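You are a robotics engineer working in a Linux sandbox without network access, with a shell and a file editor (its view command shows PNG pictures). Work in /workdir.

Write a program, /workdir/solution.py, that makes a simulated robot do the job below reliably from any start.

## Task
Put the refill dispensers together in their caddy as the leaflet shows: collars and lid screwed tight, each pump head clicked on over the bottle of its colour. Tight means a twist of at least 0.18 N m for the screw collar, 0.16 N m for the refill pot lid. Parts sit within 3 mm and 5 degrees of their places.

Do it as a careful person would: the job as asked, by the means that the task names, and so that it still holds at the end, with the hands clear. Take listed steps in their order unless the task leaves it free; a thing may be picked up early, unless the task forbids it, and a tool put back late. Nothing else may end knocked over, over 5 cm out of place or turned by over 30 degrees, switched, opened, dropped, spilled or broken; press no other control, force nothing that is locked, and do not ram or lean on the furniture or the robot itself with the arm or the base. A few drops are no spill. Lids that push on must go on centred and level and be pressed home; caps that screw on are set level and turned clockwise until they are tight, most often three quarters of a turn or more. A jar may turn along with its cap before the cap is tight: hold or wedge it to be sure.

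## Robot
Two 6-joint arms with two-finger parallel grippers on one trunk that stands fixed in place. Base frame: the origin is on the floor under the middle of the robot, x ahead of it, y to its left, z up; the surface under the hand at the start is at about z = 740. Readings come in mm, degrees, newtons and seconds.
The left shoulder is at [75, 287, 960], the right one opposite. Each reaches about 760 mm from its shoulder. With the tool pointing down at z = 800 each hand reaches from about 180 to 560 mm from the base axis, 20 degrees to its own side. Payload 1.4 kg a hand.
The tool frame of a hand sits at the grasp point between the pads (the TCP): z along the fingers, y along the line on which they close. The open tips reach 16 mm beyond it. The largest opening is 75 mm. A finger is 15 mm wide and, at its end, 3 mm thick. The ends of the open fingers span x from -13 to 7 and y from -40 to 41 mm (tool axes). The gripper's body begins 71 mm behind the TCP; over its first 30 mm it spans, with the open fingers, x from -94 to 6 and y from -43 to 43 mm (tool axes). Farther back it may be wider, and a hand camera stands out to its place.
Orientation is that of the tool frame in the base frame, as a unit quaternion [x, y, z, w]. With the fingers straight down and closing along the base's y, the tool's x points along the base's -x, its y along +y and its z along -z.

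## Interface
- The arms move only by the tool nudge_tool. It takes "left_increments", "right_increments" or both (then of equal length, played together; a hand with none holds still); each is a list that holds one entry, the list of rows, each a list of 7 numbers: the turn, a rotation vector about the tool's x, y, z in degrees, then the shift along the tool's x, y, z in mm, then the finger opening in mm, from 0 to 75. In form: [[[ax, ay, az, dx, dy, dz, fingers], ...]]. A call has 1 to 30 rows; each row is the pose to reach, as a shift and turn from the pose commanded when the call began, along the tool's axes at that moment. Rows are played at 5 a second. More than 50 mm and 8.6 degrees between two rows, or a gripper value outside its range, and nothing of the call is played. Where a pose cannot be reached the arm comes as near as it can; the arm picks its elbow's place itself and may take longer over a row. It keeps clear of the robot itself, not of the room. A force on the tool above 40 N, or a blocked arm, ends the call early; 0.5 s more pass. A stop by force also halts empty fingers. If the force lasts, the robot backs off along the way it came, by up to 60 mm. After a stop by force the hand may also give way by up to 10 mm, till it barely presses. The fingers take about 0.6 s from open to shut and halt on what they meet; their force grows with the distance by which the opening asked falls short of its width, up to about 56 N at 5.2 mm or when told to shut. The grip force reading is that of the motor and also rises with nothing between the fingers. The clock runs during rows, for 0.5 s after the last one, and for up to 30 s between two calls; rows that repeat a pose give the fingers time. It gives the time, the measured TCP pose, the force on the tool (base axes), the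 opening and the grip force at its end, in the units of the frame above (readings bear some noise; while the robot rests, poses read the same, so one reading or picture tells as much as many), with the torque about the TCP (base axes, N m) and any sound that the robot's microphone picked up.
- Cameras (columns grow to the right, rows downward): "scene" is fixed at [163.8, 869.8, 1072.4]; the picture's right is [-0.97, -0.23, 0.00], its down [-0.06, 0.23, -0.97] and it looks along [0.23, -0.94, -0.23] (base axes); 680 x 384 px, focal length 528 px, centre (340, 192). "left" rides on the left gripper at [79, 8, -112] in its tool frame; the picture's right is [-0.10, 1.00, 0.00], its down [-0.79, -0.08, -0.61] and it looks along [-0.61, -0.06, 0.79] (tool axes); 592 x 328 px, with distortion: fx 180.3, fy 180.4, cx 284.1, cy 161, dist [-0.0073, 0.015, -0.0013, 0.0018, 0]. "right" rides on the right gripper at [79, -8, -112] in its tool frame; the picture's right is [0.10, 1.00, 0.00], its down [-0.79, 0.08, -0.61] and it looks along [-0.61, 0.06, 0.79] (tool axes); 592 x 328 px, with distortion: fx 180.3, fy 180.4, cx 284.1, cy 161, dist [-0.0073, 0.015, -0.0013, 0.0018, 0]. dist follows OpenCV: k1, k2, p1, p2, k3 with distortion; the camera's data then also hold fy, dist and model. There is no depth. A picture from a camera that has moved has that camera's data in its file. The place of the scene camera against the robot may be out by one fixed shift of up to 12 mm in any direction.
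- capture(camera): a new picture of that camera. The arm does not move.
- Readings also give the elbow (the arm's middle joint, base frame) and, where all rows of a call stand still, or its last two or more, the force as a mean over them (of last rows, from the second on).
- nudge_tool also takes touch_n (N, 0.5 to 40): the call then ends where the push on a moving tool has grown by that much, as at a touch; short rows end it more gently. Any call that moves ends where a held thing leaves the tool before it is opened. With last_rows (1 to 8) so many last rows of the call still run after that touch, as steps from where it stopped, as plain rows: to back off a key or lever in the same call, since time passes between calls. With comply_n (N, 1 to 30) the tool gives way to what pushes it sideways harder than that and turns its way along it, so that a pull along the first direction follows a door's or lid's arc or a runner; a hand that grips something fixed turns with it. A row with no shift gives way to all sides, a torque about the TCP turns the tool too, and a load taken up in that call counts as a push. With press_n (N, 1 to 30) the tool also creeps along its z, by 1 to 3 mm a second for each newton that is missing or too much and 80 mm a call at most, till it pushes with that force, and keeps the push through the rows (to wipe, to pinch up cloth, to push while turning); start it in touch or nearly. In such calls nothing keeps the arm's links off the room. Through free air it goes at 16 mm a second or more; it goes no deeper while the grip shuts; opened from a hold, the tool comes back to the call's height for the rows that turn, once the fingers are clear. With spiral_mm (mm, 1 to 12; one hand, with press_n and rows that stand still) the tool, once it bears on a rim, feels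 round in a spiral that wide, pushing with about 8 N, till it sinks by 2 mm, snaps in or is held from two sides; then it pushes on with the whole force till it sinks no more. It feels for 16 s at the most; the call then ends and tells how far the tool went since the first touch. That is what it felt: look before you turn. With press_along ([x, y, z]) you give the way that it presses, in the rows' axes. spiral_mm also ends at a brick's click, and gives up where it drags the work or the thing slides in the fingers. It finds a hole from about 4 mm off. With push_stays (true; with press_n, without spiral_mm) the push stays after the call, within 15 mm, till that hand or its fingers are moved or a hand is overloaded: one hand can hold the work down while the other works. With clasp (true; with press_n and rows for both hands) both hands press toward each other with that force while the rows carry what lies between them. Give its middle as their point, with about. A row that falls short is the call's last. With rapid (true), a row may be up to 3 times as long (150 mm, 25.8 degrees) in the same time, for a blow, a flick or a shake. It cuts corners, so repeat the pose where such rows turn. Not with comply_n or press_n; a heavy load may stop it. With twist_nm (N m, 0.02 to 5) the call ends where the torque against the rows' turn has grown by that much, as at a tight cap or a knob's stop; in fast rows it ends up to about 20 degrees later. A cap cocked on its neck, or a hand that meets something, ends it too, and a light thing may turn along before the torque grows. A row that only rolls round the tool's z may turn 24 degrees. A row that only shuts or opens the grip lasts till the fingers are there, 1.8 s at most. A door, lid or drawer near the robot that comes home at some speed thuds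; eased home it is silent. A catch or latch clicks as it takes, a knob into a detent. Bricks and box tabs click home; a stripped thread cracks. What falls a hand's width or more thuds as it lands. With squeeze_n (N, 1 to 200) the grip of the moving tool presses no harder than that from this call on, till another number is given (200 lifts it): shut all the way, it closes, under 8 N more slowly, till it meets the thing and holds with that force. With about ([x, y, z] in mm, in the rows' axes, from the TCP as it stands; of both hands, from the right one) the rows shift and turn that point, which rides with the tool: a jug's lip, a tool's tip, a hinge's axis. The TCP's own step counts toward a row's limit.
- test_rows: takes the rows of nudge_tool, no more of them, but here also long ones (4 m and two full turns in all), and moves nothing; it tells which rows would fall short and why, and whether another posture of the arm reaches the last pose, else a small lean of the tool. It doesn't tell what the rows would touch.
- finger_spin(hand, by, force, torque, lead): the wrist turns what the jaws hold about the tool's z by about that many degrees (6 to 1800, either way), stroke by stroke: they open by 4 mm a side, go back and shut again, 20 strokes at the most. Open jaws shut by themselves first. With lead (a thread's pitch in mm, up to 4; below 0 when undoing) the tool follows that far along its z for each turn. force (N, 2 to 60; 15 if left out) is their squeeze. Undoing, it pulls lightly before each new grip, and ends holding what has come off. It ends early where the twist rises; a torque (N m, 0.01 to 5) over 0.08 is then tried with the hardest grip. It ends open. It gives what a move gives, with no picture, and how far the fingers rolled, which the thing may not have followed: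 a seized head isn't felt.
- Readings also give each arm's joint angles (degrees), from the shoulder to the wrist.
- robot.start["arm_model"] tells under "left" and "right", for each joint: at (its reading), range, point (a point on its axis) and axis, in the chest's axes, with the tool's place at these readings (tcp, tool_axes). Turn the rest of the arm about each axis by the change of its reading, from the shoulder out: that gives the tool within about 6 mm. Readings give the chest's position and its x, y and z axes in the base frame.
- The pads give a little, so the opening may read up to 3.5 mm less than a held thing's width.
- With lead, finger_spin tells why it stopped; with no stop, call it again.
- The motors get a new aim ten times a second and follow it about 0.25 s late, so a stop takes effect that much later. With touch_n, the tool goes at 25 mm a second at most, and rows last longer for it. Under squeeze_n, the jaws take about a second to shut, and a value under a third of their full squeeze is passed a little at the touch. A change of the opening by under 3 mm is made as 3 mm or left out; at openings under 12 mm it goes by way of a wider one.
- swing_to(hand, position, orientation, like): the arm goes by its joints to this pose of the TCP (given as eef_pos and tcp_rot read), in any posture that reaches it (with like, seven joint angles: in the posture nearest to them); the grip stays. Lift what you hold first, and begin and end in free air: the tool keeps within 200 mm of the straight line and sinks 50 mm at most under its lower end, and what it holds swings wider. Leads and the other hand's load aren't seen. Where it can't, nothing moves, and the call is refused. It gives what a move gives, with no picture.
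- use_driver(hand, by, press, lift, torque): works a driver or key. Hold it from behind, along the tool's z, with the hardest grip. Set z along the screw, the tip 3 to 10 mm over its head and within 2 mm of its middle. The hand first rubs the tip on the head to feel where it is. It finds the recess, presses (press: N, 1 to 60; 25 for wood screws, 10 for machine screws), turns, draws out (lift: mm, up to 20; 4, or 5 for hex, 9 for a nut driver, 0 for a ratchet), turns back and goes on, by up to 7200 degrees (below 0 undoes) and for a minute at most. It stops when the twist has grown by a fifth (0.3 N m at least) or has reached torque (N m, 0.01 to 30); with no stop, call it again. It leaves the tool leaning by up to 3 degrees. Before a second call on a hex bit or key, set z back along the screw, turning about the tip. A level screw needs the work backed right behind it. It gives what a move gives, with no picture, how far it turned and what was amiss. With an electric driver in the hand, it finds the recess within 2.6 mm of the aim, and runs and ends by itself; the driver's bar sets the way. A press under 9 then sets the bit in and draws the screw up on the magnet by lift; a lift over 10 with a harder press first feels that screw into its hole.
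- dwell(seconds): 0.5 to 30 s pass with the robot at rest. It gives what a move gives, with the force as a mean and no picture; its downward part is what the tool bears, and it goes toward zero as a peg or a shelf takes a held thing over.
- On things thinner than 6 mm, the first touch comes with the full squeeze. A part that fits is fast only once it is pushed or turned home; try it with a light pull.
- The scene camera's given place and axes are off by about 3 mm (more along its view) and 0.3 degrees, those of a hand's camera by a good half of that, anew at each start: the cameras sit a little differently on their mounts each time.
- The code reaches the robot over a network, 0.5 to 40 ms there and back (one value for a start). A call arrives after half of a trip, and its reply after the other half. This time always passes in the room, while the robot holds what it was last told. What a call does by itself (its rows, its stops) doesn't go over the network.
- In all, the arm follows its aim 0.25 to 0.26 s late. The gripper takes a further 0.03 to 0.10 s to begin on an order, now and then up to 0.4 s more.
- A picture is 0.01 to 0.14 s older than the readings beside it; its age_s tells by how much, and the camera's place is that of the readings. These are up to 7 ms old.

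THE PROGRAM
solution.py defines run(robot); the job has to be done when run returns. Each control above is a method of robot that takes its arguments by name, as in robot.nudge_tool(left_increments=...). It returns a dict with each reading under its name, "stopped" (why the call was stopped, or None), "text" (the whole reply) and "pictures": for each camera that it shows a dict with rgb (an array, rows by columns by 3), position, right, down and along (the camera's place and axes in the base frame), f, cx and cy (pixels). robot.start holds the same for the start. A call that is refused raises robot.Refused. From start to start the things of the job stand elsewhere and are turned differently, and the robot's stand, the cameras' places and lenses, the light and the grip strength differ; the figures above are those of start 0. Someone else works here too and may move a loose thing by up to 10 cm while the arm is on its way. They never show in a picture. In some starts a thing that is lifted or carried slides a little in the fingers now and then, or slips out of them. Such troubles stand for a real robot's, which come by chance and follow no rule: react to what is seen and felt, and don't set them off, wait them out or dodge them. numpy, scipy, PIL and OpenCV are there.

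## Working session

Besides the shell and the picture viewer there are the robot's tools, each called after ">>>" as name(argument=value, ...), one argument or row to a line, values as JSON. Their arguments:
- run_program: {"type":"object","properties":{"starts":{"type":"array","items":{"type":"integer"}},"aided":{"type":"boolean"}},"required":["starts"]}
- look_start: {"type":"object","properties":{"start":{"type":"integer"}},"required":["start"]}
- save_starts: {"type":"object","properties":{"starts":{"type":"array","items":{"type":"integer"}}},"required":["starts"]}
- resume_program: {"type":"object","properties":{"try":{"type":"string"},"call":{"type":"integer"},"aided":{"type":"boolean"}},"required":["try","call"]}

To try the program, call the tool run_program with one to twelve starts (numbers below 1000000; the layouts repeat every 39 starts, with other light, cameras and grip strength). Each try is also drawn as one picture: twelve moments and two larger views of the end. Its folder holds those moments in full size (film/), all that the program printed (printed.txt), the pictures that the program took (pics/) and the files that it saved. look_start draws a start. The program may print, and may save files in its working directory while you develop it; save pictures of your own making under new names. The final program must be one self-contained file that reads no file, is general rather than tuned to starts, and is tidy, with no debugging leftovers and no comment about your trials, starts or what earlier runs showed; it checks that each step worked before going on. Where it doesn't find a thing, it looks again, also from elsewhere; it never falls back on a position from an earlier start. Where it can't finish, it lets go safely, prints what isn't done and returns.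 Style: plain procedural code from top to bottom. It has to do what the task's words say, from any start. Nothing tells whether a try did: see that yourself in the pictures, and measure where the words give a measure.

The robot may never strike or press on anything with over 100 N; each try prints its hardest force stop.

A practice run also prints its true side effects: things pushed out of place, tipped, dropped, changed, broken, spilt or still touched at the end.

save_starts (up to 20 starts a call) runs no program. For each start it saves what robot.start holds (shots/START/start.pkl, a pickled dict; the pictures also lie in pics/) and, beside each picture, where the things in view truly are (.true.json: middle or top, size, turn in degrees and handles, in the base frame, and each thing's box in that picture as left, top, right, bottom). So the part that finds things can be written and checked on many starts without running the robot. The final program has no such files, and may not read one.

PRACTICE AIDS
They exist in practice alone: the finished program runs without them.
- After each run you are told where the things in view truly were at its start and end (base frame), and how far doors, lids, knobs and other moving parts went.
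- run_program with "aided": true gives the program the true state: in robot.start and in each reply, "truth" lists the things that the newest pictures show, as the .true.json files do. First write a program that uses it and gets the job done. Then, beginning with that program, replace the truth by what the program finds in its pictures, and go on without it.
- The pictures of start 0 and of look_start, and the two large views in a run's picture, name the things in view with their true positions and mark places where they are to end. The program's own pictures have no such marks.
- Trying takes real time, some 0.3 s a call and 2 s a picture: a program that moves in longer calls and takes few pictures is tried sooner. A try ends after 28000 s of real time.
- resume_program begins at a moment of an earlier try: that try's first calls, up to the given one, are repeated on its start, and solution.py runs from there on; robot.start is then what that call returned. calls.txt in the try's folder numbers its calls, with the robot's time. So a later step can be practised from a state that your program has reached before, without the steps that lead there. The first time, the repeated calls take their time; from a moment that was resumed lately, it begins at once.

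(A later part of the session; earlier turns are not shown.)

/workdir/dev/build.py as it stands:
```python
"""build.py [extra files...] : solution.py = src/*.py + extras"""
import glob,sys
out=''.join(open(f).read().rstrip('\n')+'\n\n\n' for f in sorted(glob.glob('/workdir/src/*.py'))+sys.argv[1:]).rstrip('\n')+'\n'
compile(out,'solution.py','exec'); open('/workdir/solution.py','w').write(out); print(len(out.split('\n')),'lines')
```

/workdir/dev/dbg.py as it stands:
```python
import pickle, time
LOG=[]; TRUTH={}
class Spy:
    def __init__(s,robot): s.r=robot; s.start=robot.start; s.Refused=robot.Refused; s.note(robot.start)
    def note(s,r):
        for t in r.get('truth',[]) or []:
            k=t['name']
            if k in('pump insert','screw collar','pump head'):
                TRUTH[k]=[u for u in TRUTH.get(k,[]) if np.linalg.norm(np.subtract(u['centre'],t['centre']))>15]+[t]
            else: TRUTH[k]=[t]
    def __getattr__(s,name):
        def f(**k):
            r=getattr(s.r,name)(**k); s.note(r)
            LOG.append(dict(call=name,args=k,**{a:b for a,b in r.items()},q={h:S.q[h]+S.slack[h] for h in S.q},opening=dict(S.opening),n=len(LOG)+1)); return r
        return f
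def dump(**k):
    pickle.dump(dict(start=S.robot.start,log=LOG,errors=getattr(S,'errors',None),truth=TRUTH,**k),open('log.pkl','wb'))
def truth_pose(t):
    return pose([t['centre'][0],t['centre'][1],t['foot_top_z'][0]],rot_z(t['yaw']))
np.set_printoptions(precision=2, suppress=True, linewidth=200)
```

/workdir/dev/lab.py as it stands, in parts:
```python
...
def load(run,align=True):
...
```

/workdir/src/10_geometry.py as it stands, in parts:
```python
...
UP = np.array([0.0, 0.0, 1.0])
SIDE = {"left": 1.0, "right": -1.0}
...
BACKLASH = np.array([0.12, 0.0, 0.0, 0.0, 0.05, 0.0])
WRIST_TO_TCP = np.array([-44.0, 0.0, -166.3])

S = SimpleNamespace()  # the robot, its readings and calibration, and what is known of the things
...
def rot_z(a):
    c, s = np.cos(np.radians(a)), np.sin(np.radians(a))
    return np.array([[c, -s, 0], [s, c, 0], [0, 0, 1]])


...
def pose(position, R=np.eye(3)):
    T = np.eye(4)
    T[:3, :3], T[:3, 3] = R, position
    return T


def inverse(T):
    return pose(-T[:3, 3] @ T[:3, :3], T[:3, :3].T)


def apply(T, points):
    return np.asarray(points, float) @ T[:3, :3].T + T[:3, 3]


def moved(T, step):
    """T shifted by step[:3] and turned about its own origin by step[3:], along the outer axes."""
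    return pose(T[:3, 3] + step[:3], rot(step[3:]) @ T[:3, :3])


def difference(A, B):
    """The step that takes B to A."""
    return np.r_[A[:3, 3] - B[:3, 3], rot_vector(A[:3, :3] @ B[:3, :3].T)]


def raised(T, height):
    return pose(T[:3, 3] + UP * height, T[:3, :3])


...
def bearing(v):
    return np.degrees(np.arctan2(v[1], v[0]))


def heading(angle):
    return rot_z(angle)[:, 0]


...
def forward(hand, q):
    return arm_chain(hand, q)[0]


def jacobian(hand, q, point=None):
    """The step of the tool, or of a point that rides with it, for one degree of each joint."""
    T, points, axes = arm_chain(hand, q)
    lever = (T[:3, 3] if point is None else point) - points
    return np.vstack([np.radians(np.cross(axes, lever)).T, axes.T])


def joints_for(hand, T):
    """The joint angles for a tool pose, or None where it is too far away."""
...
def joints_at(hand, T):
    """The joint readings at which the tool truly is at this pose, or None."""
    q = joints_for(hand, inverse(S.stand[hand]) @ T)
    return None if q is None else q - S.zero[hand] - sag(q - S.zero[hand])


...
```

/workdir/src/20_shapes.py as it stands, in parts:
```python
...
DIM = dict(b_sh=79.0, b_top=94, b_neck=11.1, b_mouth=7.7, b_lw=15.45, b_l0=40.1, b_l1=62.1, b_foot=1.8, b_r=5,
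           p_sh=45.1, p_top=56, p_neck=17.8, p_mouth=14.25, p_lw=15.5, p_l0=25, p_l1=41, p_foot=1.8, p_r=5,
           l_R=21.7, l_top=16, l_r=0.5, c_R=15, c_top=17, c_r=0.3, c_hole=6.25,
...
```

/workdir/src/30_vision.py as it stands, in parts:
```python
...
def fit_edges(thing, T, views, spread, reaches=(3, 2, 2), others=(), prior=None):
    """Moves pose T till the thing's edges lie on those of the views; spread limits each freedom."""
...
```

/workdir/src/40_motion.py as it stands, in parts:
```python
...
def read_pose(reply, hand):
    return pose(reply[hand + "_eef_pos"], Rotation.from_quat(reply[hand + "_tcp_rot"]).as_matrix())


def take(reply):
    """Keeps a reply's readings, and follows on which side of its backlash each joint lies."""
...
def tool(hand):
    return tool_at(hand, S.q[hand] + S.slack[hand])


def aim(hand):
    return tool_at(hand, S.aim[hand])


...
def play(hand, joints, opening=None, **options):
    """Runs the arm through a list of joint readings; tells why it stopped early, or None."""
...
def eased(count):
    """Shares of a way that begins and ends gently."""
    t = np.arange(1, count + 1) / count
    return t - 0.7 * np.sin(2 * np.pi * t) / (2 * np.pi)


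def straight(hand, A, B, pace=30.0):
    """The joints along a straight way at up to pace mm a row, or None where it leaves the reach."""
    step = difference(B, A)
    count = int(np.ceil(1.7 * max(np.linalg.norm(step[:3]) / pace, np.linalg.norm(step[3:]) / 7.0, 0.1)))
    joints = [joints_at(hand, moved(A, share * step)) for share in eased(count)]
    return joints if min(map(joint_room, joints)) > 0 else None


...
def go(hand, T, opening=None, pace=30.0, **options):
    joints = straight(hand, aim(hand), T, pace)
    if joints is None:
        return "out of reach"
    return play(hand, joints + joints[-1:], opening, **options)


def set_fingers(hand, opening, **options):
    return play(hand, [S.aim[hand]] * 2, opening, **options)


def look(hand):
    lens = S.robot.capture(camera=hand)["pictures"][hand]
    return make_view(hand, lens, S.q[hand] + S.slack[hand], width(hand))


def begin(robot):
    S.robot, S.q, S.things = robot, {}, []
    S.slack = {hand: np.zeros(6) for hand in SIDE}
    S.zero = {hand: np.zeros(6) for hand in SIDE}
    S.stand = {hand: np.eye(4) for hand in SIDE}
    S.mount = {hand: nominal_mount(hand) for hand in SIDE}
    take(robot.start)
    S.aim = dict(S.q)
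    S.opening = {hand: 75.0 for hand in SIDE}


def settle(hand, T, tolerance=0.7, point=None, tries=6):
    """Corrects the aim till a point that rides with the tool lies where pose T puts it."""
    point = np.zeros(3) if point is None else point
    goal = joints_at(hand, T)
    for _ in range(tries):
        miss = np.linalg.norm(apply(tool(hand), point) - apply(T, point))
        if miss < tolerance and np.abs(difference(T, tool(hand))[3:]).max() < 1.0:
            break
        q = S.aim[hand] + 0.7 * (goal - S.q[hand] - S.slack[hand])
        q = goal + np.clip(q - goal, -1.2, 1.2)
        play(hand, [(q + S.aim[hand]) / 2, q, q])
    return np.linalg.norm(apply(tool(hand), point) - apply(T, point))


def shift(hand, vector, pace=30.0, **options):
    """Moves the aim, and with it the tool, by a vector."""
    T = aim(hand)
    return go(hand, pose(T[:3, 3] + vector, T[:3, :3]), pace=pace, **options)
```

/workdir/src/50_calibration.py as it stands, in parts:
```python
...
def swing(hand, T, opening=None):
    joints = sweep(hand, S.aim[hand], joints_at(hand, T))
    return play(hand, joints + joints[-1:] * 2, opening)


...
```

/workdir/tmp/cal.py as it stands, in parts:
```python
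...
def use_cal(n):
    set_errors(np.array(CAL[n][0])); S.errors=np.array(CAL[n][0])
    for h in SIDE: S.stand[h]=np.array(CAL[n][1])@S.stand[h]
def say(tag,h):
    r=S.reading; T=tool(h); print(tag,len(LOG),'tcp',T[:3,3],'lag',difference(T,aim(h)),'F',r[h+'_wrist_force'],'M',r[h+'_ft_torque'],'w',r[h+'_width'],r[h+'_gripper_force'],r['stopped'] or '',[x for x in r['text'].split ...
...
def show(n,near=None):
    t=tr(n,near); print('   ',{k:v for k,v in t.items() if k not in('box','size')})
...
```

View /workdir/tmp/a.png

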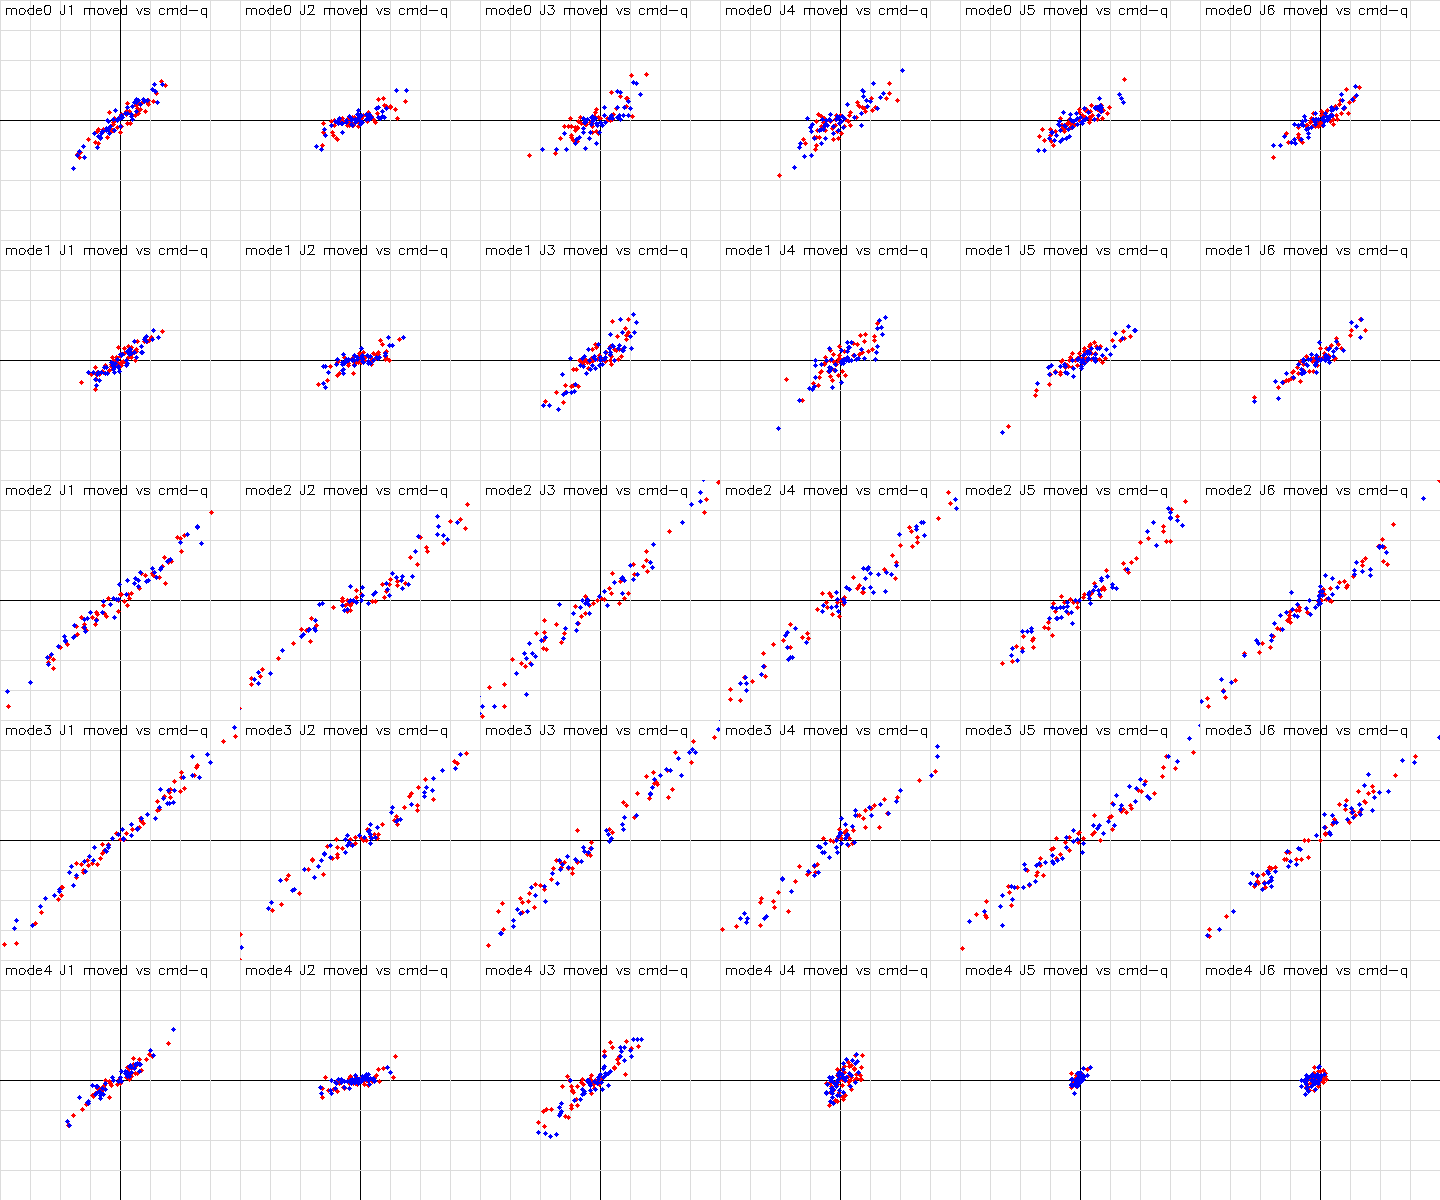

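```bash
cd /workdir; export OMP_NUM_THREADS=1 OPENBLAS_NUM_THREADS=1; python3 - <<'E'
s=open('src/20_shapes.py').read()
s=s.replace("p_l0=25,","p_l0=24.5,").replace("p_sh=45.1","p_sh=45.3")
open('src/20_shapes.py','w').write(s)
s=open('src/10_geometry.py').read()
s=s.replace("WRIST_TO_TCP =","""FRICTION = np.array([0.14, 0.35, 0.17, 0.22, 0.22, 0.18])  # degrees by which a moving joint trails
STIFFNESS = np.array([1.35, 1.35, 1.35, 0.175, 0.175, 0.175])  # N m a degree
WRIST_TO_TCP =""",1)
open('src/10_geometry.py','w').write(s)
s=open('src/40_motion.py').read()
a=s.index('def settle'); b=s.index('def shift')
s=s[:a]+'''def torques(hand, q, force, point, twist=0.0):
    """The joints' torques for a force at a point of the tool and a twist about the vertical."""
    J = jacobian(hand, q + S.zero[hand], apply(forward(hand, q + S.zero[hand]), point))
    return np.degrees(J[:3].T @ force) / 1000 + J[5] * twist


def creep(hand, T, pace=4.0, force=np.zeros(3), point=np.zeros(3), **options):
    """A slow straight move from where the tool is, with friction and load made up for; may end in a push."""
    way = straight(hand, tool(hand), T, pace)
    if way is None:
        return "out of reach"
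    extra = FRICTION * np.tanh((way[-1] - S.q[hand] - S.slack[hand]) / 0.12) + S.load[hand]
    extra += BACKLASH * np.tanh((way[-1] - S.q[hand] - S.slack[hand]) / 0.12)
    push = torques(hand, way[-1], force, point) / STIFFNESS
    ramp = eased(int(np.linalg.norm(force) / 3) + 1)
    return play(hand, [q + extra for q in way] + [way[-1] + extra + share * push for share in ramp], **options)


def settle(hand, T, tolerance=0.7, point=np.zeros(3), tries=6):
    """Creeps till a point that rides with the tool lies where pose T puts it; gives the miss."""
    for attempt in range(tries + 1):
        miss = np.linalg.norm((apply(tool(hand), point) - apply(T, point)) * [1, 1, 0.5])
        if miss < tolerance or attempt == tries:
            return miss
        creep(hand, T)


'''+s[b:]
s=s.replace("    S.zero = {","    S.load = {hand: np.zeros(6) for hand in SIDE}\n    S.zero = {")
open('src/40_motion.py','w').write(s)
E
cat >> dev/cal.py <<'E'
def resync(h):
    reply=S.robot.swing_to(hand=h,position=S.reading[h+'_eef_pos'],orientation=S.reading[h+'_tcp_rot']); S.aim[h]=joints_for(h,read_pose(S.reading,h)); take(reply)
def Thing(kind,T,halo=1.5,**k): return SimpleNamespace(kind=kind,T=T,halo=halo,**k)
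def both(h,th,held,cad,others,spread=(1.5,1.5,1.5,1,1,1),reaches=(4,3,2,2)):
    v=look(h); T=tool(h); th.T=T@held
    f=fit_edges(th,th.T,[v],spread,reaches); th.T=f.T
    g=fit_edges(cad,cad.T,[v],[3,3,1,.2,.2,1],(4,3,2,2),others=[th]+others); cad.T=g.T
    print('   see',len(LOG),'held',f.count,round(f.match,2),difference(f.T,T@held),'caddy',g.count,round(g.match,2),g.T[:3,3],round(bearing(g.T[:,0]),1))
    return inverse(T)@f.T
E
cp dev/cal.py tmp/cal_full.py
cat > dev/x1.py <<'E'
def run(robot):
    begin(Spy(robot)); use_cal(5); h='left'; S.opening[h]=0
    try:
        resync(h); set_fingers(h,0,squeeze_n=200); th=Thing('bottle',pose([458,284,841.3]))
        th.T=fit_edges(th,th.T,[look(h)],[3,3,3,2,2,2],(5,4,3,2,2)).T; held=inverse(tool(h))@th.T; print(th.T)
        cad=Thing('caddy',pose([333,63,740],rot_z(-49))); first=True
        S.load[h]=torques(h,S.q[h],UP*.8,np.zeros(3))/STIFFNESS
        for dx,dy,a in ((0,0,0),(1.5,0,0),(0,1.5,0),(-1.5,0,0),(0,-1.5,0),(3,0,0),(0,3,0),(-3,0,0),(0,-3,0),(0,0,4),(2,2,0),(0,0,0)):
            P=lambda z: cad.T@pose([-93+dx,dy,30+z],rot_z(a))@inverse(held)
            if first: swing(h,P(60)); first=False; go(h,P(25)); held=both(h,th,held,cad,[])
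            creep(h,P(5)); held=both(h,th,held,cad,[]); e=settle(h,P(3),.5,held[:3,3])
            foot=lambda: difference(inverse(cad.T@pose([-93,0,30]))@tool(h)@held,np.eye(4))
            print('---',dx,dy,a,'settle %.1f'%e,'foot',foot())
            creep(h,P(-6),2); print('   a',foot()); held=both(h,th,held,cad,[]); print('   seen',foot())
            if foot()[2]<-2.5: creep(h,P(-24),3); print('   b',foot())
            if (dx,dy,a)==(0,0,0) and len(LOG)>40: break
            creep(h,raised(tool(h),10-foot()[2]))
        show('cleanser dispenser'); set_fingers(h,52); shift(h,UP*70); look(h); show('cleanser dispenser')
    finally: dump()
E
python3 dev/build.py dev/dbg.py dev/cal.py dev/x1.py
```

```text
787 lines
```

>>> resume_program(
  try="008_start5",
  call=42,
  aided=true,
)

```text
start 5: the program ran to its end; ended at 185 s after 112 calls; force stops 0; side effects: none; picture: runs/012_start5/film.png
truly, at the start (base frame, mm): bottle caddy middle [443.0, 62.0, 755.0], turned -95.0 degrees; cleanser dispenser middle [460.0, 285.0, 795.0], turned -90.0 degrees; pump insert middle [480.0, -135.0, 812.0], turned -90.0 degrees; toner dispenser middle [460.0, 415.0, 795.0], turned -90.0 degrees; pump insert middle [480.0, -205.0, 812.0], turned -90.0 degrees; lotion dispenser middle [571.0, 306.0, 787.0], turned 39.0 degrees; pump insert middle [480.0, -275.0, 812.0], turned -90.0 degrees; refill pot middle [389.0, 383.0, 776.0], turned 100.0 degrees; screw collar middle [410.0, -135.0, 756.0], turned -90.0 degrees; pump head middle [375.0, -203.0, 757.0], turned 147.0 degrees; screw collar middle [435.0, -201.0, 756.0], turned -96.0 degrees; pump head middle [347.0, -275.0, 757.0], turned -90.0 degrees; screw collar middle [423.0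, -284.0, 756.0], turned 42.0 degrees; pump head middle [303.0, -174.0, 749.0], turned 61.0 degrees; refill pot lid middle [541.0, 226.0, 748.0], turned -99.0 degrees; bottle board middle [415.0, 350.0, 745.0], turned -90.0 degrees
truly, at the end (base frame, mm): bottle caddy middle [333.0, 63.0, 755.0], turned -49.0 degrees; cleanser dispenser middle [259.0, 149.0, 793.0], turned -139.0 degrees; pump insert middle [480.0, -135.0, 812.0], turned -90.0 degrees; toner dispenser middle [460.0, 415.0, 795.0], turned -90.0 degrees; pump insert middle [480.0, -205.0, 812.0], turned -90.0 degrees; lotion dispenser middle [571.0, 306.0, 787.0], turned 39.0 degrees; pump insert middle [480.0, -275.0, 812.0], turned -90.0 degrees; refill pot middle [389.0, 383.0, 776.0], turned 100.0 degrees; screw collar middle [410.0, -135.0, 756.0], turned -90.0 degrees; pump head middle [375.0, -203.0, 757.0], turned 147.0 degrees; screw collar middle [435.0, -201.0, 756.0], turned -96.0 degrees; pump head middle [347.0, -275.0, 757.0], turned -90.0 degrees; screw collar middle [423.0, -284.0, 756.0], turned 42.0 degrees; pump head middle [303.0, -174.0, 749.0], turned 61.0 degrees; refill pot lid middle [541.0, 226.0, 748.0], turned -99.0 degrees; bottle board middle [415.0, 350.0, 745.0], turned -90.0 degrees
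.02  0.15  0.07  0.1  -0.02  0.17] caddy 31 1.0 [332.21  63.18 738.78] -49.9
--- 0 3 0 settle 0.4 foot [-0.09  3.24  2.3  -0.01  0.1  -0.07]
   a [-1.74  1.98 -6.54 -0.2   0.46  0.13]
   see 64 held 100 0.82 [ 1.15 -1.71  0.77 -1.75 -1.16 -0.09] caddy 21 0.96 [332.84  63.59 738.95] -50.1
   seen [ 0.2   0.78 -5.97 -0.43 -1.64  0.19]
   b [ -0.64   0.82 -19.93  -0.44  -0.03  -0.13]
   see 68 held 100 0.87 [-1.12  1.8  -0.54  1.64  1.03  0.15] caddy 23 0.99 [332.35  63.35 738.79] -49.9
--- -3 0 0 settle 0.5 foot [-2.74  0.34  3.48  0.05 -0.11  0.02]
   a [-1.93  0.41 -4.7  -0.01 -0.06  0.15]
   see 74 held 100 0.85 [ 0.64 -1.35 -0.05 -0.9  -0.46 -0.32] caddy 22 0.95 [332.4   63.42 739.07] -49.9
   seen [-0.47 -0.19 -5.05 -0.24 -1.06 -0.08]
   b [ -1.61  -0.23 -21.08   0.1   -0.34  -0.17]
   see 78 held 100 0.85 [-0.73  1.35  0.22  0.85  0.48  0.25] caddy 32 0.92 [332.76  64.14 739.14] -49.7
--- 0 -3 0 settle 0.1 foot [-0.03 -2.86  3.08  0.13 -0.06 -0.23]
   a [ 1.33 -2.85  1.27  0.1  -0.31 -0.1 ]
   see 83 held 100 0.86 [-0.01  0.04  0.13 -0.02 -0.02  0.19] caddy 30 0.98 [331.95  63.3  738.94] -50.2
   seen [ 1.2  -2.33  1.61  0.1  -0.32  0.5 ]
   see 86 held 100 0.88 [ 0.1  -0.08 -0.39  0.19  0.11 -0.08] caddy 31 0.96 [332.02  62.94 738.82] -50.0
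--- 0 0 4 settle 0.5 foot [ 0.21  0.38  2.67  0.01 -0.05  3.98]
   a [ 3.53  1.03  0.7   0.11 -0.76  4.03]
   see 90 held 100 0.86 [-0.13 -0.    0.23 -0.16  0.02  0.02] caddy 31 0.97 [332.36  63.56 738.82] -50.0
   seen [ 3.71  0.41  0.96 -0.04 -0.86  3.97]
   see 93 held 100 0.88 [ 0.06  0.03 -0.17  0.14  0.01  0.03] caddy 33 0.95 [332.42  63.28 738.67] -49.9
--- 2 2 0 settle 0.2 foot [ 1.91  2.11  2.64  0.08  0.05 -0.08]
   a [ 4.46  2.51  0.94  0.14 -0.42  0.02]
   see 98 held 100 0.87 [-0.03 -0.17 -0.05 -0.11  0.1   0.04] caddy 32 0.98 [331.88  63.19 738.5 ] -49.9
   seen [ 4.85  2.84  1.06 -0.03 -0.44  0.08]
   see 101 held 100 0.85 [-0.05  0.07  0.18 -0.   -0.11 -0.06] caddy 30 0.99 [332.75  63.4  738.79] -49.8
--- 0 0 0 settle 1.1 foot [ 1.1   0.21  3.25  0.12 -0.22 -0.02]
   a [ 4.55  0.7   0.88  0.19 -0.88  0.17]
   see 109 held 100 0.89 [ 0.01 -0.21 -0.13 -0.07  0.09  0.01] caddy 32 0.9 [332.49  63.89 738.65] -49.8
   seen [ 5.25  0.49  0.89  0.07 -0.88  0.17]
    {'name': 'cleanser dispenser', 'centre': [276.0, 129.0, 817.0], 'yaw': -139.0, 'tilt': 2, 'foot_top_z': [769.0, 864.0]}
    {'name': 'cleanser dispenser', 'centre': [259.0, 149.0, 793.0], 'yaw': -139.0, 'tilt': 59, 'foot_top_z': [752.0, 835.0]}
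```

```bash
cd /workdir; cat runs/012_start5/printed.txt | cut -c1-200
```

```text
[[  1.     0.01   0.02 456.73]
 [ -0.01   1.    -0.01 285.8 ]
 [ -0.02   0.01   1.   842.63]
 [  0.     0.     0.     1.  ]]
   see 6 held 99 0.9 [-0.22 -0.25 -0.49  0.13  0.53 -0.02] caddy 36 0.93 [332.54  63.99 738.93] -49.7
   see 8 held 100 0.85 [ 0.02  0.03  0.08 -0.01 -0.07 -0.03] caddy 30 0.97 [332.31  63.49 738.96] -49.9
--- 0 0 0 settle 0.4 foot [ 0.14  0.31  3.16  0.09 -0.19  0.04]
   a [ 5.15  1.43  0.5   0.26 -0.99  0.04]
   see 13 held 100 0.89 [ 0.04 -0.08 -0.07 -0.01  0.03  0.12] caddy 33 0.92 [332.24  63.98 738.46] -49.9
   seen [ 5.68  1.2   0.98  0.2  -0.96  0.14]
   see 16 held 100 0.87 [ 0.02  0.17  0.13  0.   -0.07  0.19] caddy 30 0.99 [332.27  63.12 738.74] -50.1
--- 1.5 0 0 settle 0.4 foot [ 1.1  -0.05  3.3  -0.01  0.05  0.03]
   a [ 4.71  0.67  1.12  0.09 -0.57  0.11]
   see 22 held 100 0.82 [-0.03  0.05  0.23 -0.11 -0.12 -0.01] caddy 32 0.95 [332.07  63.78 738.75] -50.0
   seen [ 5.29  0.54  1.34  0.09 -0.73  0.03]
   see 25 held 100 0.88 [ 0.09  0.09  0.    0.05 -0.06  0.17] caddy 31 0.98 [332.19  63.21 738.89] -49.9
--- 0 1.5 0 settle 0.1 foot [0.06 1.51 2.85 0.01 0.07 0.02]
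   a [-2.21  1.08 -6.79 -0.1   0.53  0.04]
   see 29 held 100 0.79 [ 1.36 -2.21  0.42 -1.88 -1.11 -0.16] caddy 21 0.98 [331.71  62.9  738.79] -50.2
   seen [ 0.43  0.77 -6.27 -0.47 -1.62  0.19]
   b [  0.07   0.45 -19.78  -0.18  -0.1    0.26]
   see 33 held 100 0.84 [-1.31  2.15 -0.42  1.84  1.08  0.12] caddy 27 0.99 [332.03  63.36 738.76] -50.0
--- -1.5 0 0 settle 0.2 foot [-1.32 -0.07  3.26  0.05 -0.01 -0.09]
   a [-1.72 -0.09 -5.77 -0.02  0.2   0.11]
   see 39 held 100 0.89 [ 0.76 -1.62  0.65 -1.52 -0.8  -0.31] caddy 22 0.99 [331.57  62.69 738.9 ] -50.3
   seen [-0.22 -0.27 -5.28 -0.41 -1.49  0.12]
   b [ -0.76   0.31 -19.74   0.17  -0.42   0.11]
   see 43 held 100 0.84 [-0.93  1.27 -0.92  1.48  1.08  0.11] caddy 29 0.99 [332.23  63.52 738.92] -50.0
--- 0 -1.5 0 settle 0.5 foot [ 0.33 -1.46  3.68 -0.04 -0.04  0.17]
   a [ 3.88 -0.61  0.73  0.11 -0.65  0.13]
   see 47 held 100 0.86 [-0.04  0.06  0.07  0.03 -0.    0.07] caddy 29 0.99 [332.08  63.51 738.59] -50.1
   seen [ 3.91 -0.66  1.17  0.11 -0.61  0.32]
   see 50 held 100 0.86 [-0.05 -0.12 -0.18  0.02  0.16 -0.05] caddy 33 0.95 [332.21  63.36 738.66] -49.9
--- 3 0 0 settle 0.9 foot [ 3.87 -0.16  3.45 -0.13 -0.18  0.23]
   a [ 5.61  0.45  0.88  0.15 -0.51 -0.01]
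   see 58 held 100 0.89 [ 0.11  0.03  0.02 -0.04 -0.1   0.05] caddy 32 0.95 [332.3   63.7  738.58] -49.9
   seen [ 5.86  0.3   0.99  0.19 -0.6   0.04]
   see 61 held 100 0.9 [ 0.02  0.15  0.07  0.1  -0.02  0.17] caddy 31 1.0 [332.21  63.18 738.78] -49.9
--- 0 3 0 settle 0.4 foot [-0.09  3.24  2.3  -0.01  0.1  -0.07]
   a [-1.74  1.98 -6.54 -0.2   0.46  0.13]
   see 64 held 100 0.82 [ 1.15 -1.71  0.77 -1.75 -1.16 -0.09] caddy 21 0.96 [332.84  63.59 738.95] -50.1
   seen [ 0.2   0.78 -5.97 -0.43 -1.64  0.19]
   b [ -0.64   0.82 -19.93  -0.44  -0.03  -0.13]
   see 68 held 100 0.87 [-1.12  1.8  -0.54  1.64  1.03  0.15] caddy 23 0.99 [332.35  63.35 738.79] -49.9
--- -3 0 0 settle 0.5 foot [-2.74  0.34  3.48  0.05 -0.11  0.02]
   a [-1.93  0.41 -4.7  -0.01 -0.06  0.15]
   see 74 held 100 0.85 [ 0.64 -1.35 -0.05 -0.9  -0.46 -0.32] caddy 22 0.95 [332.4   63.42 739.07] -49.9
   seen [-0.47 -0.19 -5.05 -0.24 -1.06 -0.08]
   b [ -1.61  -0.23 -21.08   0.1   -0.34  -0.17]
   see 78 held 100 0.85 [-0.73  1.35  0.22  0.85  0.48  0.25] caddy 32 0.92 [332.76  64.14 739.14] -49.7
--- 0 -3 0 settle 0.1 foot [-0.03 -2.86  3.08  0.13 -0.06 -0.23]
   a [ 1.33 -2.85  1.27  0.1  -0.31 -0.1 ]
   see 83 held 100 0.86 [-0.01  0.04  0.13 -0.02 -0.02  0.19] caddy 30 0.98 [331.95  63.3  738.94] -50.2
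   seen [ 1.2  -2.33  1.61  0.1  -0.32  0.5 ]
   see 86 held 100 0.88 [ 0.1  -0.08 -0.39  0.19  0.11 -0.08] caddy 31 0.96 [332.02  62.94 738.82] -50.0
--- 0 0 4 settle 0.5 foot [ 0.21  0.38  2.67  0.01 -0.05  3.98]
   a [ 3.53  1.03  0.7   0.11 -0.76  4.03]
   see 90 held 100 0.86 [-0.13 -0.    0.23 -0.16  0.02  0.02] caddy 31 0.97 [332.36  63.56 738.82] -50.0
   seen [ 3.71  0.41  0.96 -0.04 -0.86  3.97]
   see 93 held 100 0.88 [ 0.06  0.03 -0.17  0.14  0.01  0.03] caddy 33 0.95 [332.42  63.28 738.67] -49.9
--- 2 2 0 settle 0.2 foot [ 1.91  2.11  2.64  0.08  0.05 -0.08]
   a [ 4.46  2.51  0.94  0.14 -0.42  0.02]
   see 98 held 100 0.87 [-0.03 -0.17 -0.05 -0.11  0.1   0.04] caddy 32 0.98 [331.88  63.19 738.5 ] -49.9
   seen [ 4.85  2.84  1.06 -0.03 -0.44  0.08]
   see 101 held 100 0.85 [-0.05  0.07  0.18 -0.   -0.11 -0.06] caddy 30 0.99 [332.75  63.4  738.79] -49.8
--- 0 0 0 settle 1.1 foot [ 1.1   0.21  3.25  0.12 -0.22 -0.02]
   a [ 4.55  0.7   0.88  0.19 -0.88  0.17]
   see 109 held 100 0.89 [ 0.01 -0.21 -0.13 -0.07  0.09  0.01] caddy 32 0.9 [332.49  63.89 738.65] -49.8
   seen [ 5.25  0.49  0.89  0.07 -0.88  0.17]
    {'name': 'cleanser dispenser', 'centre': [276.0, 129.0, 817.0], 'yaw': -139.0, 'tilt': 2, 'foot_top_z': [769.0, 864.0]}
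    {'name': 'cleanser dispenser', 'centre': [259.0, 149.0, 793.0], 'yaw': -139.0, 'tilt': 59, 'foot_top_z': [752.0, 835.0]}
```

```bash
cd /workdir
cat > dev/x1.py <<'E'
def wiggle(h,T,point,force,r0,r1,turns,n=28):
    rows=[]
    for k in range(n):
        s=k/(n-1); d=(r0+(r1-r0)*s)*heading(360*turns*s); q=joints_at(h,moved(T,np.r_[d,0,0,0]))
        rows.append(q+S.load[h]+torques(h,q,-UP*force,point)/STIFFNESS)
    q=joints_at(h,T); q=q+S.load[h]+torques(h,q,-UP*force,point)/STIFFNESS
    play(h,rows+[q,q])
def run(robot):
    begin(Spy(robot)); use_cal(5); h='left'; S.opening[h]=0
    try:
        resync(h); set_fingers(h,0,squeeze_n=200); th=Thing('bottle',pose([458,284,841.3]))
        th.T=fit_edges(th,th.T,[look(h)],[3,3,3,2,2,2],(5,4,3,2,2)).T; held=inverse(tool(h))@th.T
        cad=Thing('caddy',pose([333,63,740],rot_z(-49))); first=True
        S.load[h]=torques(h,S.q[h],UP*.8,np.zeros(3))/STIFFNESS
        for mode in 'ws':
          for dx,dy,a in ((0,0,0),(2,0,0),(-5,0,0),(0,-2,0),(1,2,0),(-5,-2.5,0),(0,0,3)):
            P=lambda z: cad.T@pose([-93+dx,dy,30+z],rot_z(a))@inverse(held)
            if first: swing(h,P(60)); first=False; go(h,P(25)); held=both(h,th,held,cad,[])
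            creep(h,P(5)); held=both(h,th,held,cad,[]); e=settle(h,P(2),.6,held[:3,3])
            foot=lambda: difference(inverse(cad.T@pose([-93,0,30]))@tool(h)@held,np.eye(4))
            print('---',mode,dx,dy,a,'foot',foot())
            creep(h,P(0),2,-UP*2.5,held[:3,3]); print('   a',foot())
            if mode=='w':
                for r0,r1 in ((2,6),(5,9)):
                    if foot()[2]<-2: break
                    wiggle(h,P(.5),held[:3,3],3,r0,r1,3.5); print('   w',foot())
            elif foot()[2]>-2:
                r=take(robot.nudge_tool(left_increments=[[[0,0,0,0,0,0,0]]*3],press_n=6,spiral_mm=6,press_along=(-tool(h)[2,:3]).tolist())); say('spiral',h); print('   s',foot(),r['time']); S.aim[h]=S.q[h]
            creep(h,raised(tool(h),14-foot()[2]))
            if mode=='s': go(h,raised(aim(h),20)); resync(h)
    finally: dump()
E
sed -i "s/    print('   see'/    if abs(difference(f.T,T@held)).max()>1 or f.match<.7: print('   see'/" dev/cal.py
python3 dev/build.py dev/dbg.py dev/cal.py dev/x1.py
```

```text
799 lines
```

>>> resume_program(
  try="008_start5",
  call=42,
)

```text
start 5: the program ran to its end; ended at 419 s after 164 calls; force stops 0; side effects: rd green bottle is still touched; picture: runs/013_start5/film.png
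truly, at the start (base frame, mm): bottle caddy middle [443.0, 62.0, 755.0], turned -95.0 degrees; cleanser dispenser middle [460.0, 285.0, 795.0], turned -90.0 degrees; pump insert middle [480.0, -135.0, 812.0], turned -90.0 degrees; toner dispenser middle [460.0, 415.0, 795.0], turned -90.0 degrees; pump insert middle [480.0, -205.0, 812.0], turned -90.0 degrees; lotion dispenser middle [571.0, 306.0, 787.0], turned 39.0 degrees; pump insert middle [480.0, -275.0, 812.0], turned -90.0 degrees; refill pot middle [389.0, 383.0, 776.0], turned 100.0 degrees; screw collar middle [410.0, -135.0, 756.0], turned -90.0 degrees; pump head middle [375.0, -203.0, 757.0], turned 147.0 degrees; screw collar middle [435.0, -201.0, 756.0], turned -96.0 degrees; pump head middle [347.0, -275.0, 757.0], turned -90.0 degrees; screw collar middle [423.0, -284.0, 756.0], turned 42.0 degrees; pump head middle [303.0, -174.0, 749.0], turned 61.0 degrees; refill pot lid middle [541.0, 226.0, 748.0], turned -99.0 degrees; bottle board middle [415.0, 350.0, 745.0], turned -90.0 degrees
truly, at the end (base frame, mm): bottle caddy middle [322.0, 71.0, 755.0], turned -49.0 degrees; cleanser dispenser middle [239.0, 144.0, 833.0], turned -135.0 degrees; pump insert middle [480.0, -135.0, 812.0], turned -90.0 degrees; toner dispenser middle [460.0, 415.0, 795.0], turned -90.0 degrees; pump insert middle [480.0, -205.0, 812.0], turned -90.0 degrees; lotion dispenser middle [571.0, 306.0, 787.0], turned 39.0 degrees; pump insert middle [480.0, -275.0, 812.0], turned -90.0 degrees; refill pot middle [389.0, 383.0, 776.0], turned 100.0 degrees; screw collar middle [410.0, -135.0, 756.0], turned -90.0 degrees; pump head middle [375.0, -203.0, 757.0], turned 147.0 degrees; screw collar middle [435.0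, -201.0, 756.0], turned -96.0 degrees; pump head middle [347.0, -275.0, 757.0], turned -90.0 degrees; screw collar middle [423.0, -284.0, 756.0], turned 42.0 degrees; pump head middle [303.0, -174.0, 749.0], turned 61.0 degrees; refill pot lid middle [541.0, 226.0, 748.0], turned -99.0 degrees; bottle board middle [415.0, 350.0, 745.0], turned -90.0 degrees
 0.45  0.52  2.95]
   w [-2.96  0.8  -1.34  0.36  0.35  2.76]
--- s 0 0 0 foot [ 1.95  0.2   2.44  0.11 -0.28 -0.03]
   a [ 2.67  0.27  1.12  0.09 -0.34  0.07]
spiral 90 tcp [266.65 135.93 833.29] lag [ 2.03 -9.8   5.25 -1.74 -5.44  1.55] F [3.5, 0.7, 7.1] M [0.02, 0.07, -0.01] w 39.2 56.3  ['the left tool went since the first touch: [-2.0, -3.6, 0.0]']
   s [ 7.35 -1.86  1.24  2.79 -3.58  1.67] 230.6
--- s 2 0 0 foot [ 2.2   0.43  1.96  0.13  0.07 -0.07]
   a [ 3.47 -0.12  1.1  -0.16 -0.22  0.15]
spiral 98 tcp [267.39 134.26 833.15] lag [ 1.93 -8.95  5.07 -1.76 -5.22  0.08] F [3.5, 1.0, 8.0] M [0.03, 0.06, -0.05] w 38.9 56.4  ['the left tool went since the first touch: [-1.4, -4.1, -0.1]']
   s [ 8.73 -2.62  1.06  2.46 -3.5   0.25] 257.6
--- s -5 0 0 foot [-4.26  0.19  2.67  0.09 -0.1   0.16]
   a [-4.16 -0.38 -0.11  0.1  -0.32  0.03]
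spiral 110 tcp [262.31 144.31 812.9 ] lag [  1.    -3.92 -14.9   -1.76  -5.06   0.11] F [1.6, -1.5, 9.1] M [0.21, 0.14, -0.03] w 38.9 56.5  ['the left tool went since the first touch: [-2.8, 0.3, 1.1]']
   s [ -2.85   0.06 -18.89   2.41  -3.41   0.08] 289.2
--- s 0 -2 0 foot [ 1.49 -1.64  2.67  0.03 -0.23  0.23]
   a [ 0.75 -1.72  0.91  0.07 -0.17 -0.22]
spiral 122 tcp [260.83 135.34 833.2 ] lag [ 1.22 -6.56  5.04 -1.67 -6.71  0.35] F [3.8, 0.2, 9.1] M [0.06, -0.01, -0.06] w 38.9 56.3  ['the left tool went since the first touch: [-2.2, -2.3, 0.0]']
   s [ 5.27 -2.15  1.2   3.82 -4.35  0.2 ] 322.4
--- s 1 2 0 foot [ 1.53  2.41  2.45  0.13 -0.17 -0.03]
   a [ 2.6   2.33  0.78  0.05 -0.17  0.05]
spiral 134 tcp [265.5  139.01 833.12] lag [ 4.94 -8.21  4.87 -1.66 -3.16  0.49] F [4.0, 0.3, 8.2] M [-0.03, 0.09, -0.05] w 38.9 56.2  ['the left tool went since the first touch: [0.3, -3.8, -0.3]']
   s [ 7.49  0.45  0.65  0.98 -2.08  0.57] 354.4
--- s -5 -2.5 0 foot [-4.26 -2.39  2.51 -0.01 -0.14 -0.05]
   a [-3.67 -1.54 -0.44  0.15 -0.1  -0.07]
spiral 146 tcp [256.8  145.27 812.98] lag [  3.06  -3.89 -15.25  -1.38  -5.01   0.29] F [2.1, -2.0, 8.9] M [0.22, 0.13, 0.02] w 38.9 56.9  ['the left tool went since the first touch: [-2.8, 0.0, 1.1]']
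   s [ -2.17  -0.33 -19.23   2.88  -2.99   0.41] 386.1
--- s 0 0 3 foot [ 0.19 -0.34  2.45  0.02  0.    2.81]
   a [ 0.87 -0.35  1.28  0.   -0.19  2.94]
spiral 154 tcp [255.79 137.73 833.29] lag [-0.01 -8.09  5.54 -1.74 -6.43  0.36] F [3.8, -0.3, 6.3] M [0.02, 0.02, -0.1] w 38.9 56.2  ['the left tool went since the first touch: [-2.2, -2.8, 0.0]']
   s [ 5.18 -1.33  1.74  3.42 -4.34  3.72] 415.4
```

```bash
cd /workdir; cat runs/013_start5/printed.txt | cut -c1-200 | head -32
```

```text
--- w 0 0 0 foot [ 0.33 -0.26  2.2  -0.04 -0.1  -0.09]
   a [ 0.49 -0.18  0.88 -0.05 -0.03 -0.1 ]
   w [-3.65  0.21 -1.52  0.15  0.48 -0.  ]
   w [-4.32  0.88 -1.35  0.36  0.37  0.1 ]
--- w 2 0 0 foot [ 2.09 -0.19  1.85 -0.04 -0.05  0.03]
   a [ 3.12 -0.13  0.66  0.01 -0.2   0.02]
   w [-3.06 -0.24 -2.89  0.13  0.66 -0.04]
--- w -5 0 0 foot [-4.78 -0.16  2.52 -0.06 -0.08 -0.04]
   a [-4.14  0.58 -0.27  0.12 -0.05  0.25]
   w [-4.36 -0.08 -0.18  0.24 -0.13  0.15]
   w [-5.12  0.98 -1.09  0.52 -0.05  0.07]
--- w 0 -2 0 foot [-0.09 -1.59  2.19  0.06  0.01  0.11]
   a [-1.59 -1.6  -0.34  0.06  0.43 -0.14]
   w [-3.32 -0.16 -2.45  0.46  0.49  0.2 ]
--- w 1 2 0 foot [ 2.47  2.33  3.01  0.11 -0.13 -0.01]
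   a [ 2.41  2.06  0.99 -0.05 -0.21  0.  ]
   w [-3.41  1.04 -3.28 -0.06  0.56  0.17]
--- w -5 -2.5 0 foot [-4.57 -2.52  2.44  0.02 -0.04  0.01]
   a [-4.85 -2.62  1.33 -0.06  0.04  0.05]
   w [-5.27 -1.58  1.4   0.21 -0.05  0.32]
   w [-5.12  0.27 -0.44  0.7  -0.11  0.28]
--- w 0 0 3 foot [ 0.59  0.59  2.47  0.17 -0.13  2.99]
   a [ 1.46  0.    0.87 -0.02 -0.09  2.9 ]
   w [-3.14  0.77 -1.05  0.45  0.52  2.95]
   w [-2.96  0.8  -1.34  0.36  0.35  2.76]
--- s 0 0 0 foot [ 1.95  0.2   2.44  0.11 -0.28 -0.03]
   a [ 2.67  0.27  1.12  0.09 -0.34  0.07]
spiral 90 tcp [266.65 135.93 833.29] lag [ 2.03 -9.8   5.25 -1.74 -5.44  1.55] F [3.5, 0.7, 7.1] M [0.02, 0.07, -0.01] w 39.2 56.3  ['the left tool went since the first touch: [-2.0, -3.6, 0.0]']
   s [ 7.35 -1.86  1.24  2.79 -3.58  1.67] 230.6
--- s 2 0 0 foot [ 2.2   0.43  1.96  0.13  0.07 -0.07]
   a [ 3.47 -0.12  1.1  -0.16 -0.22  0.15]
spiral 98 tcp [267.39 134.26 833.15] lag [ 1.93 -8.95  5.07 -1.76 -5.22  0.08] F [3.5, 1.0, 8.0] M [0.03, 0.06, -0.05] w 38.9 56.4  ['the left tool went since the first touch: [-1.4, -4.1, -0.1]']
```

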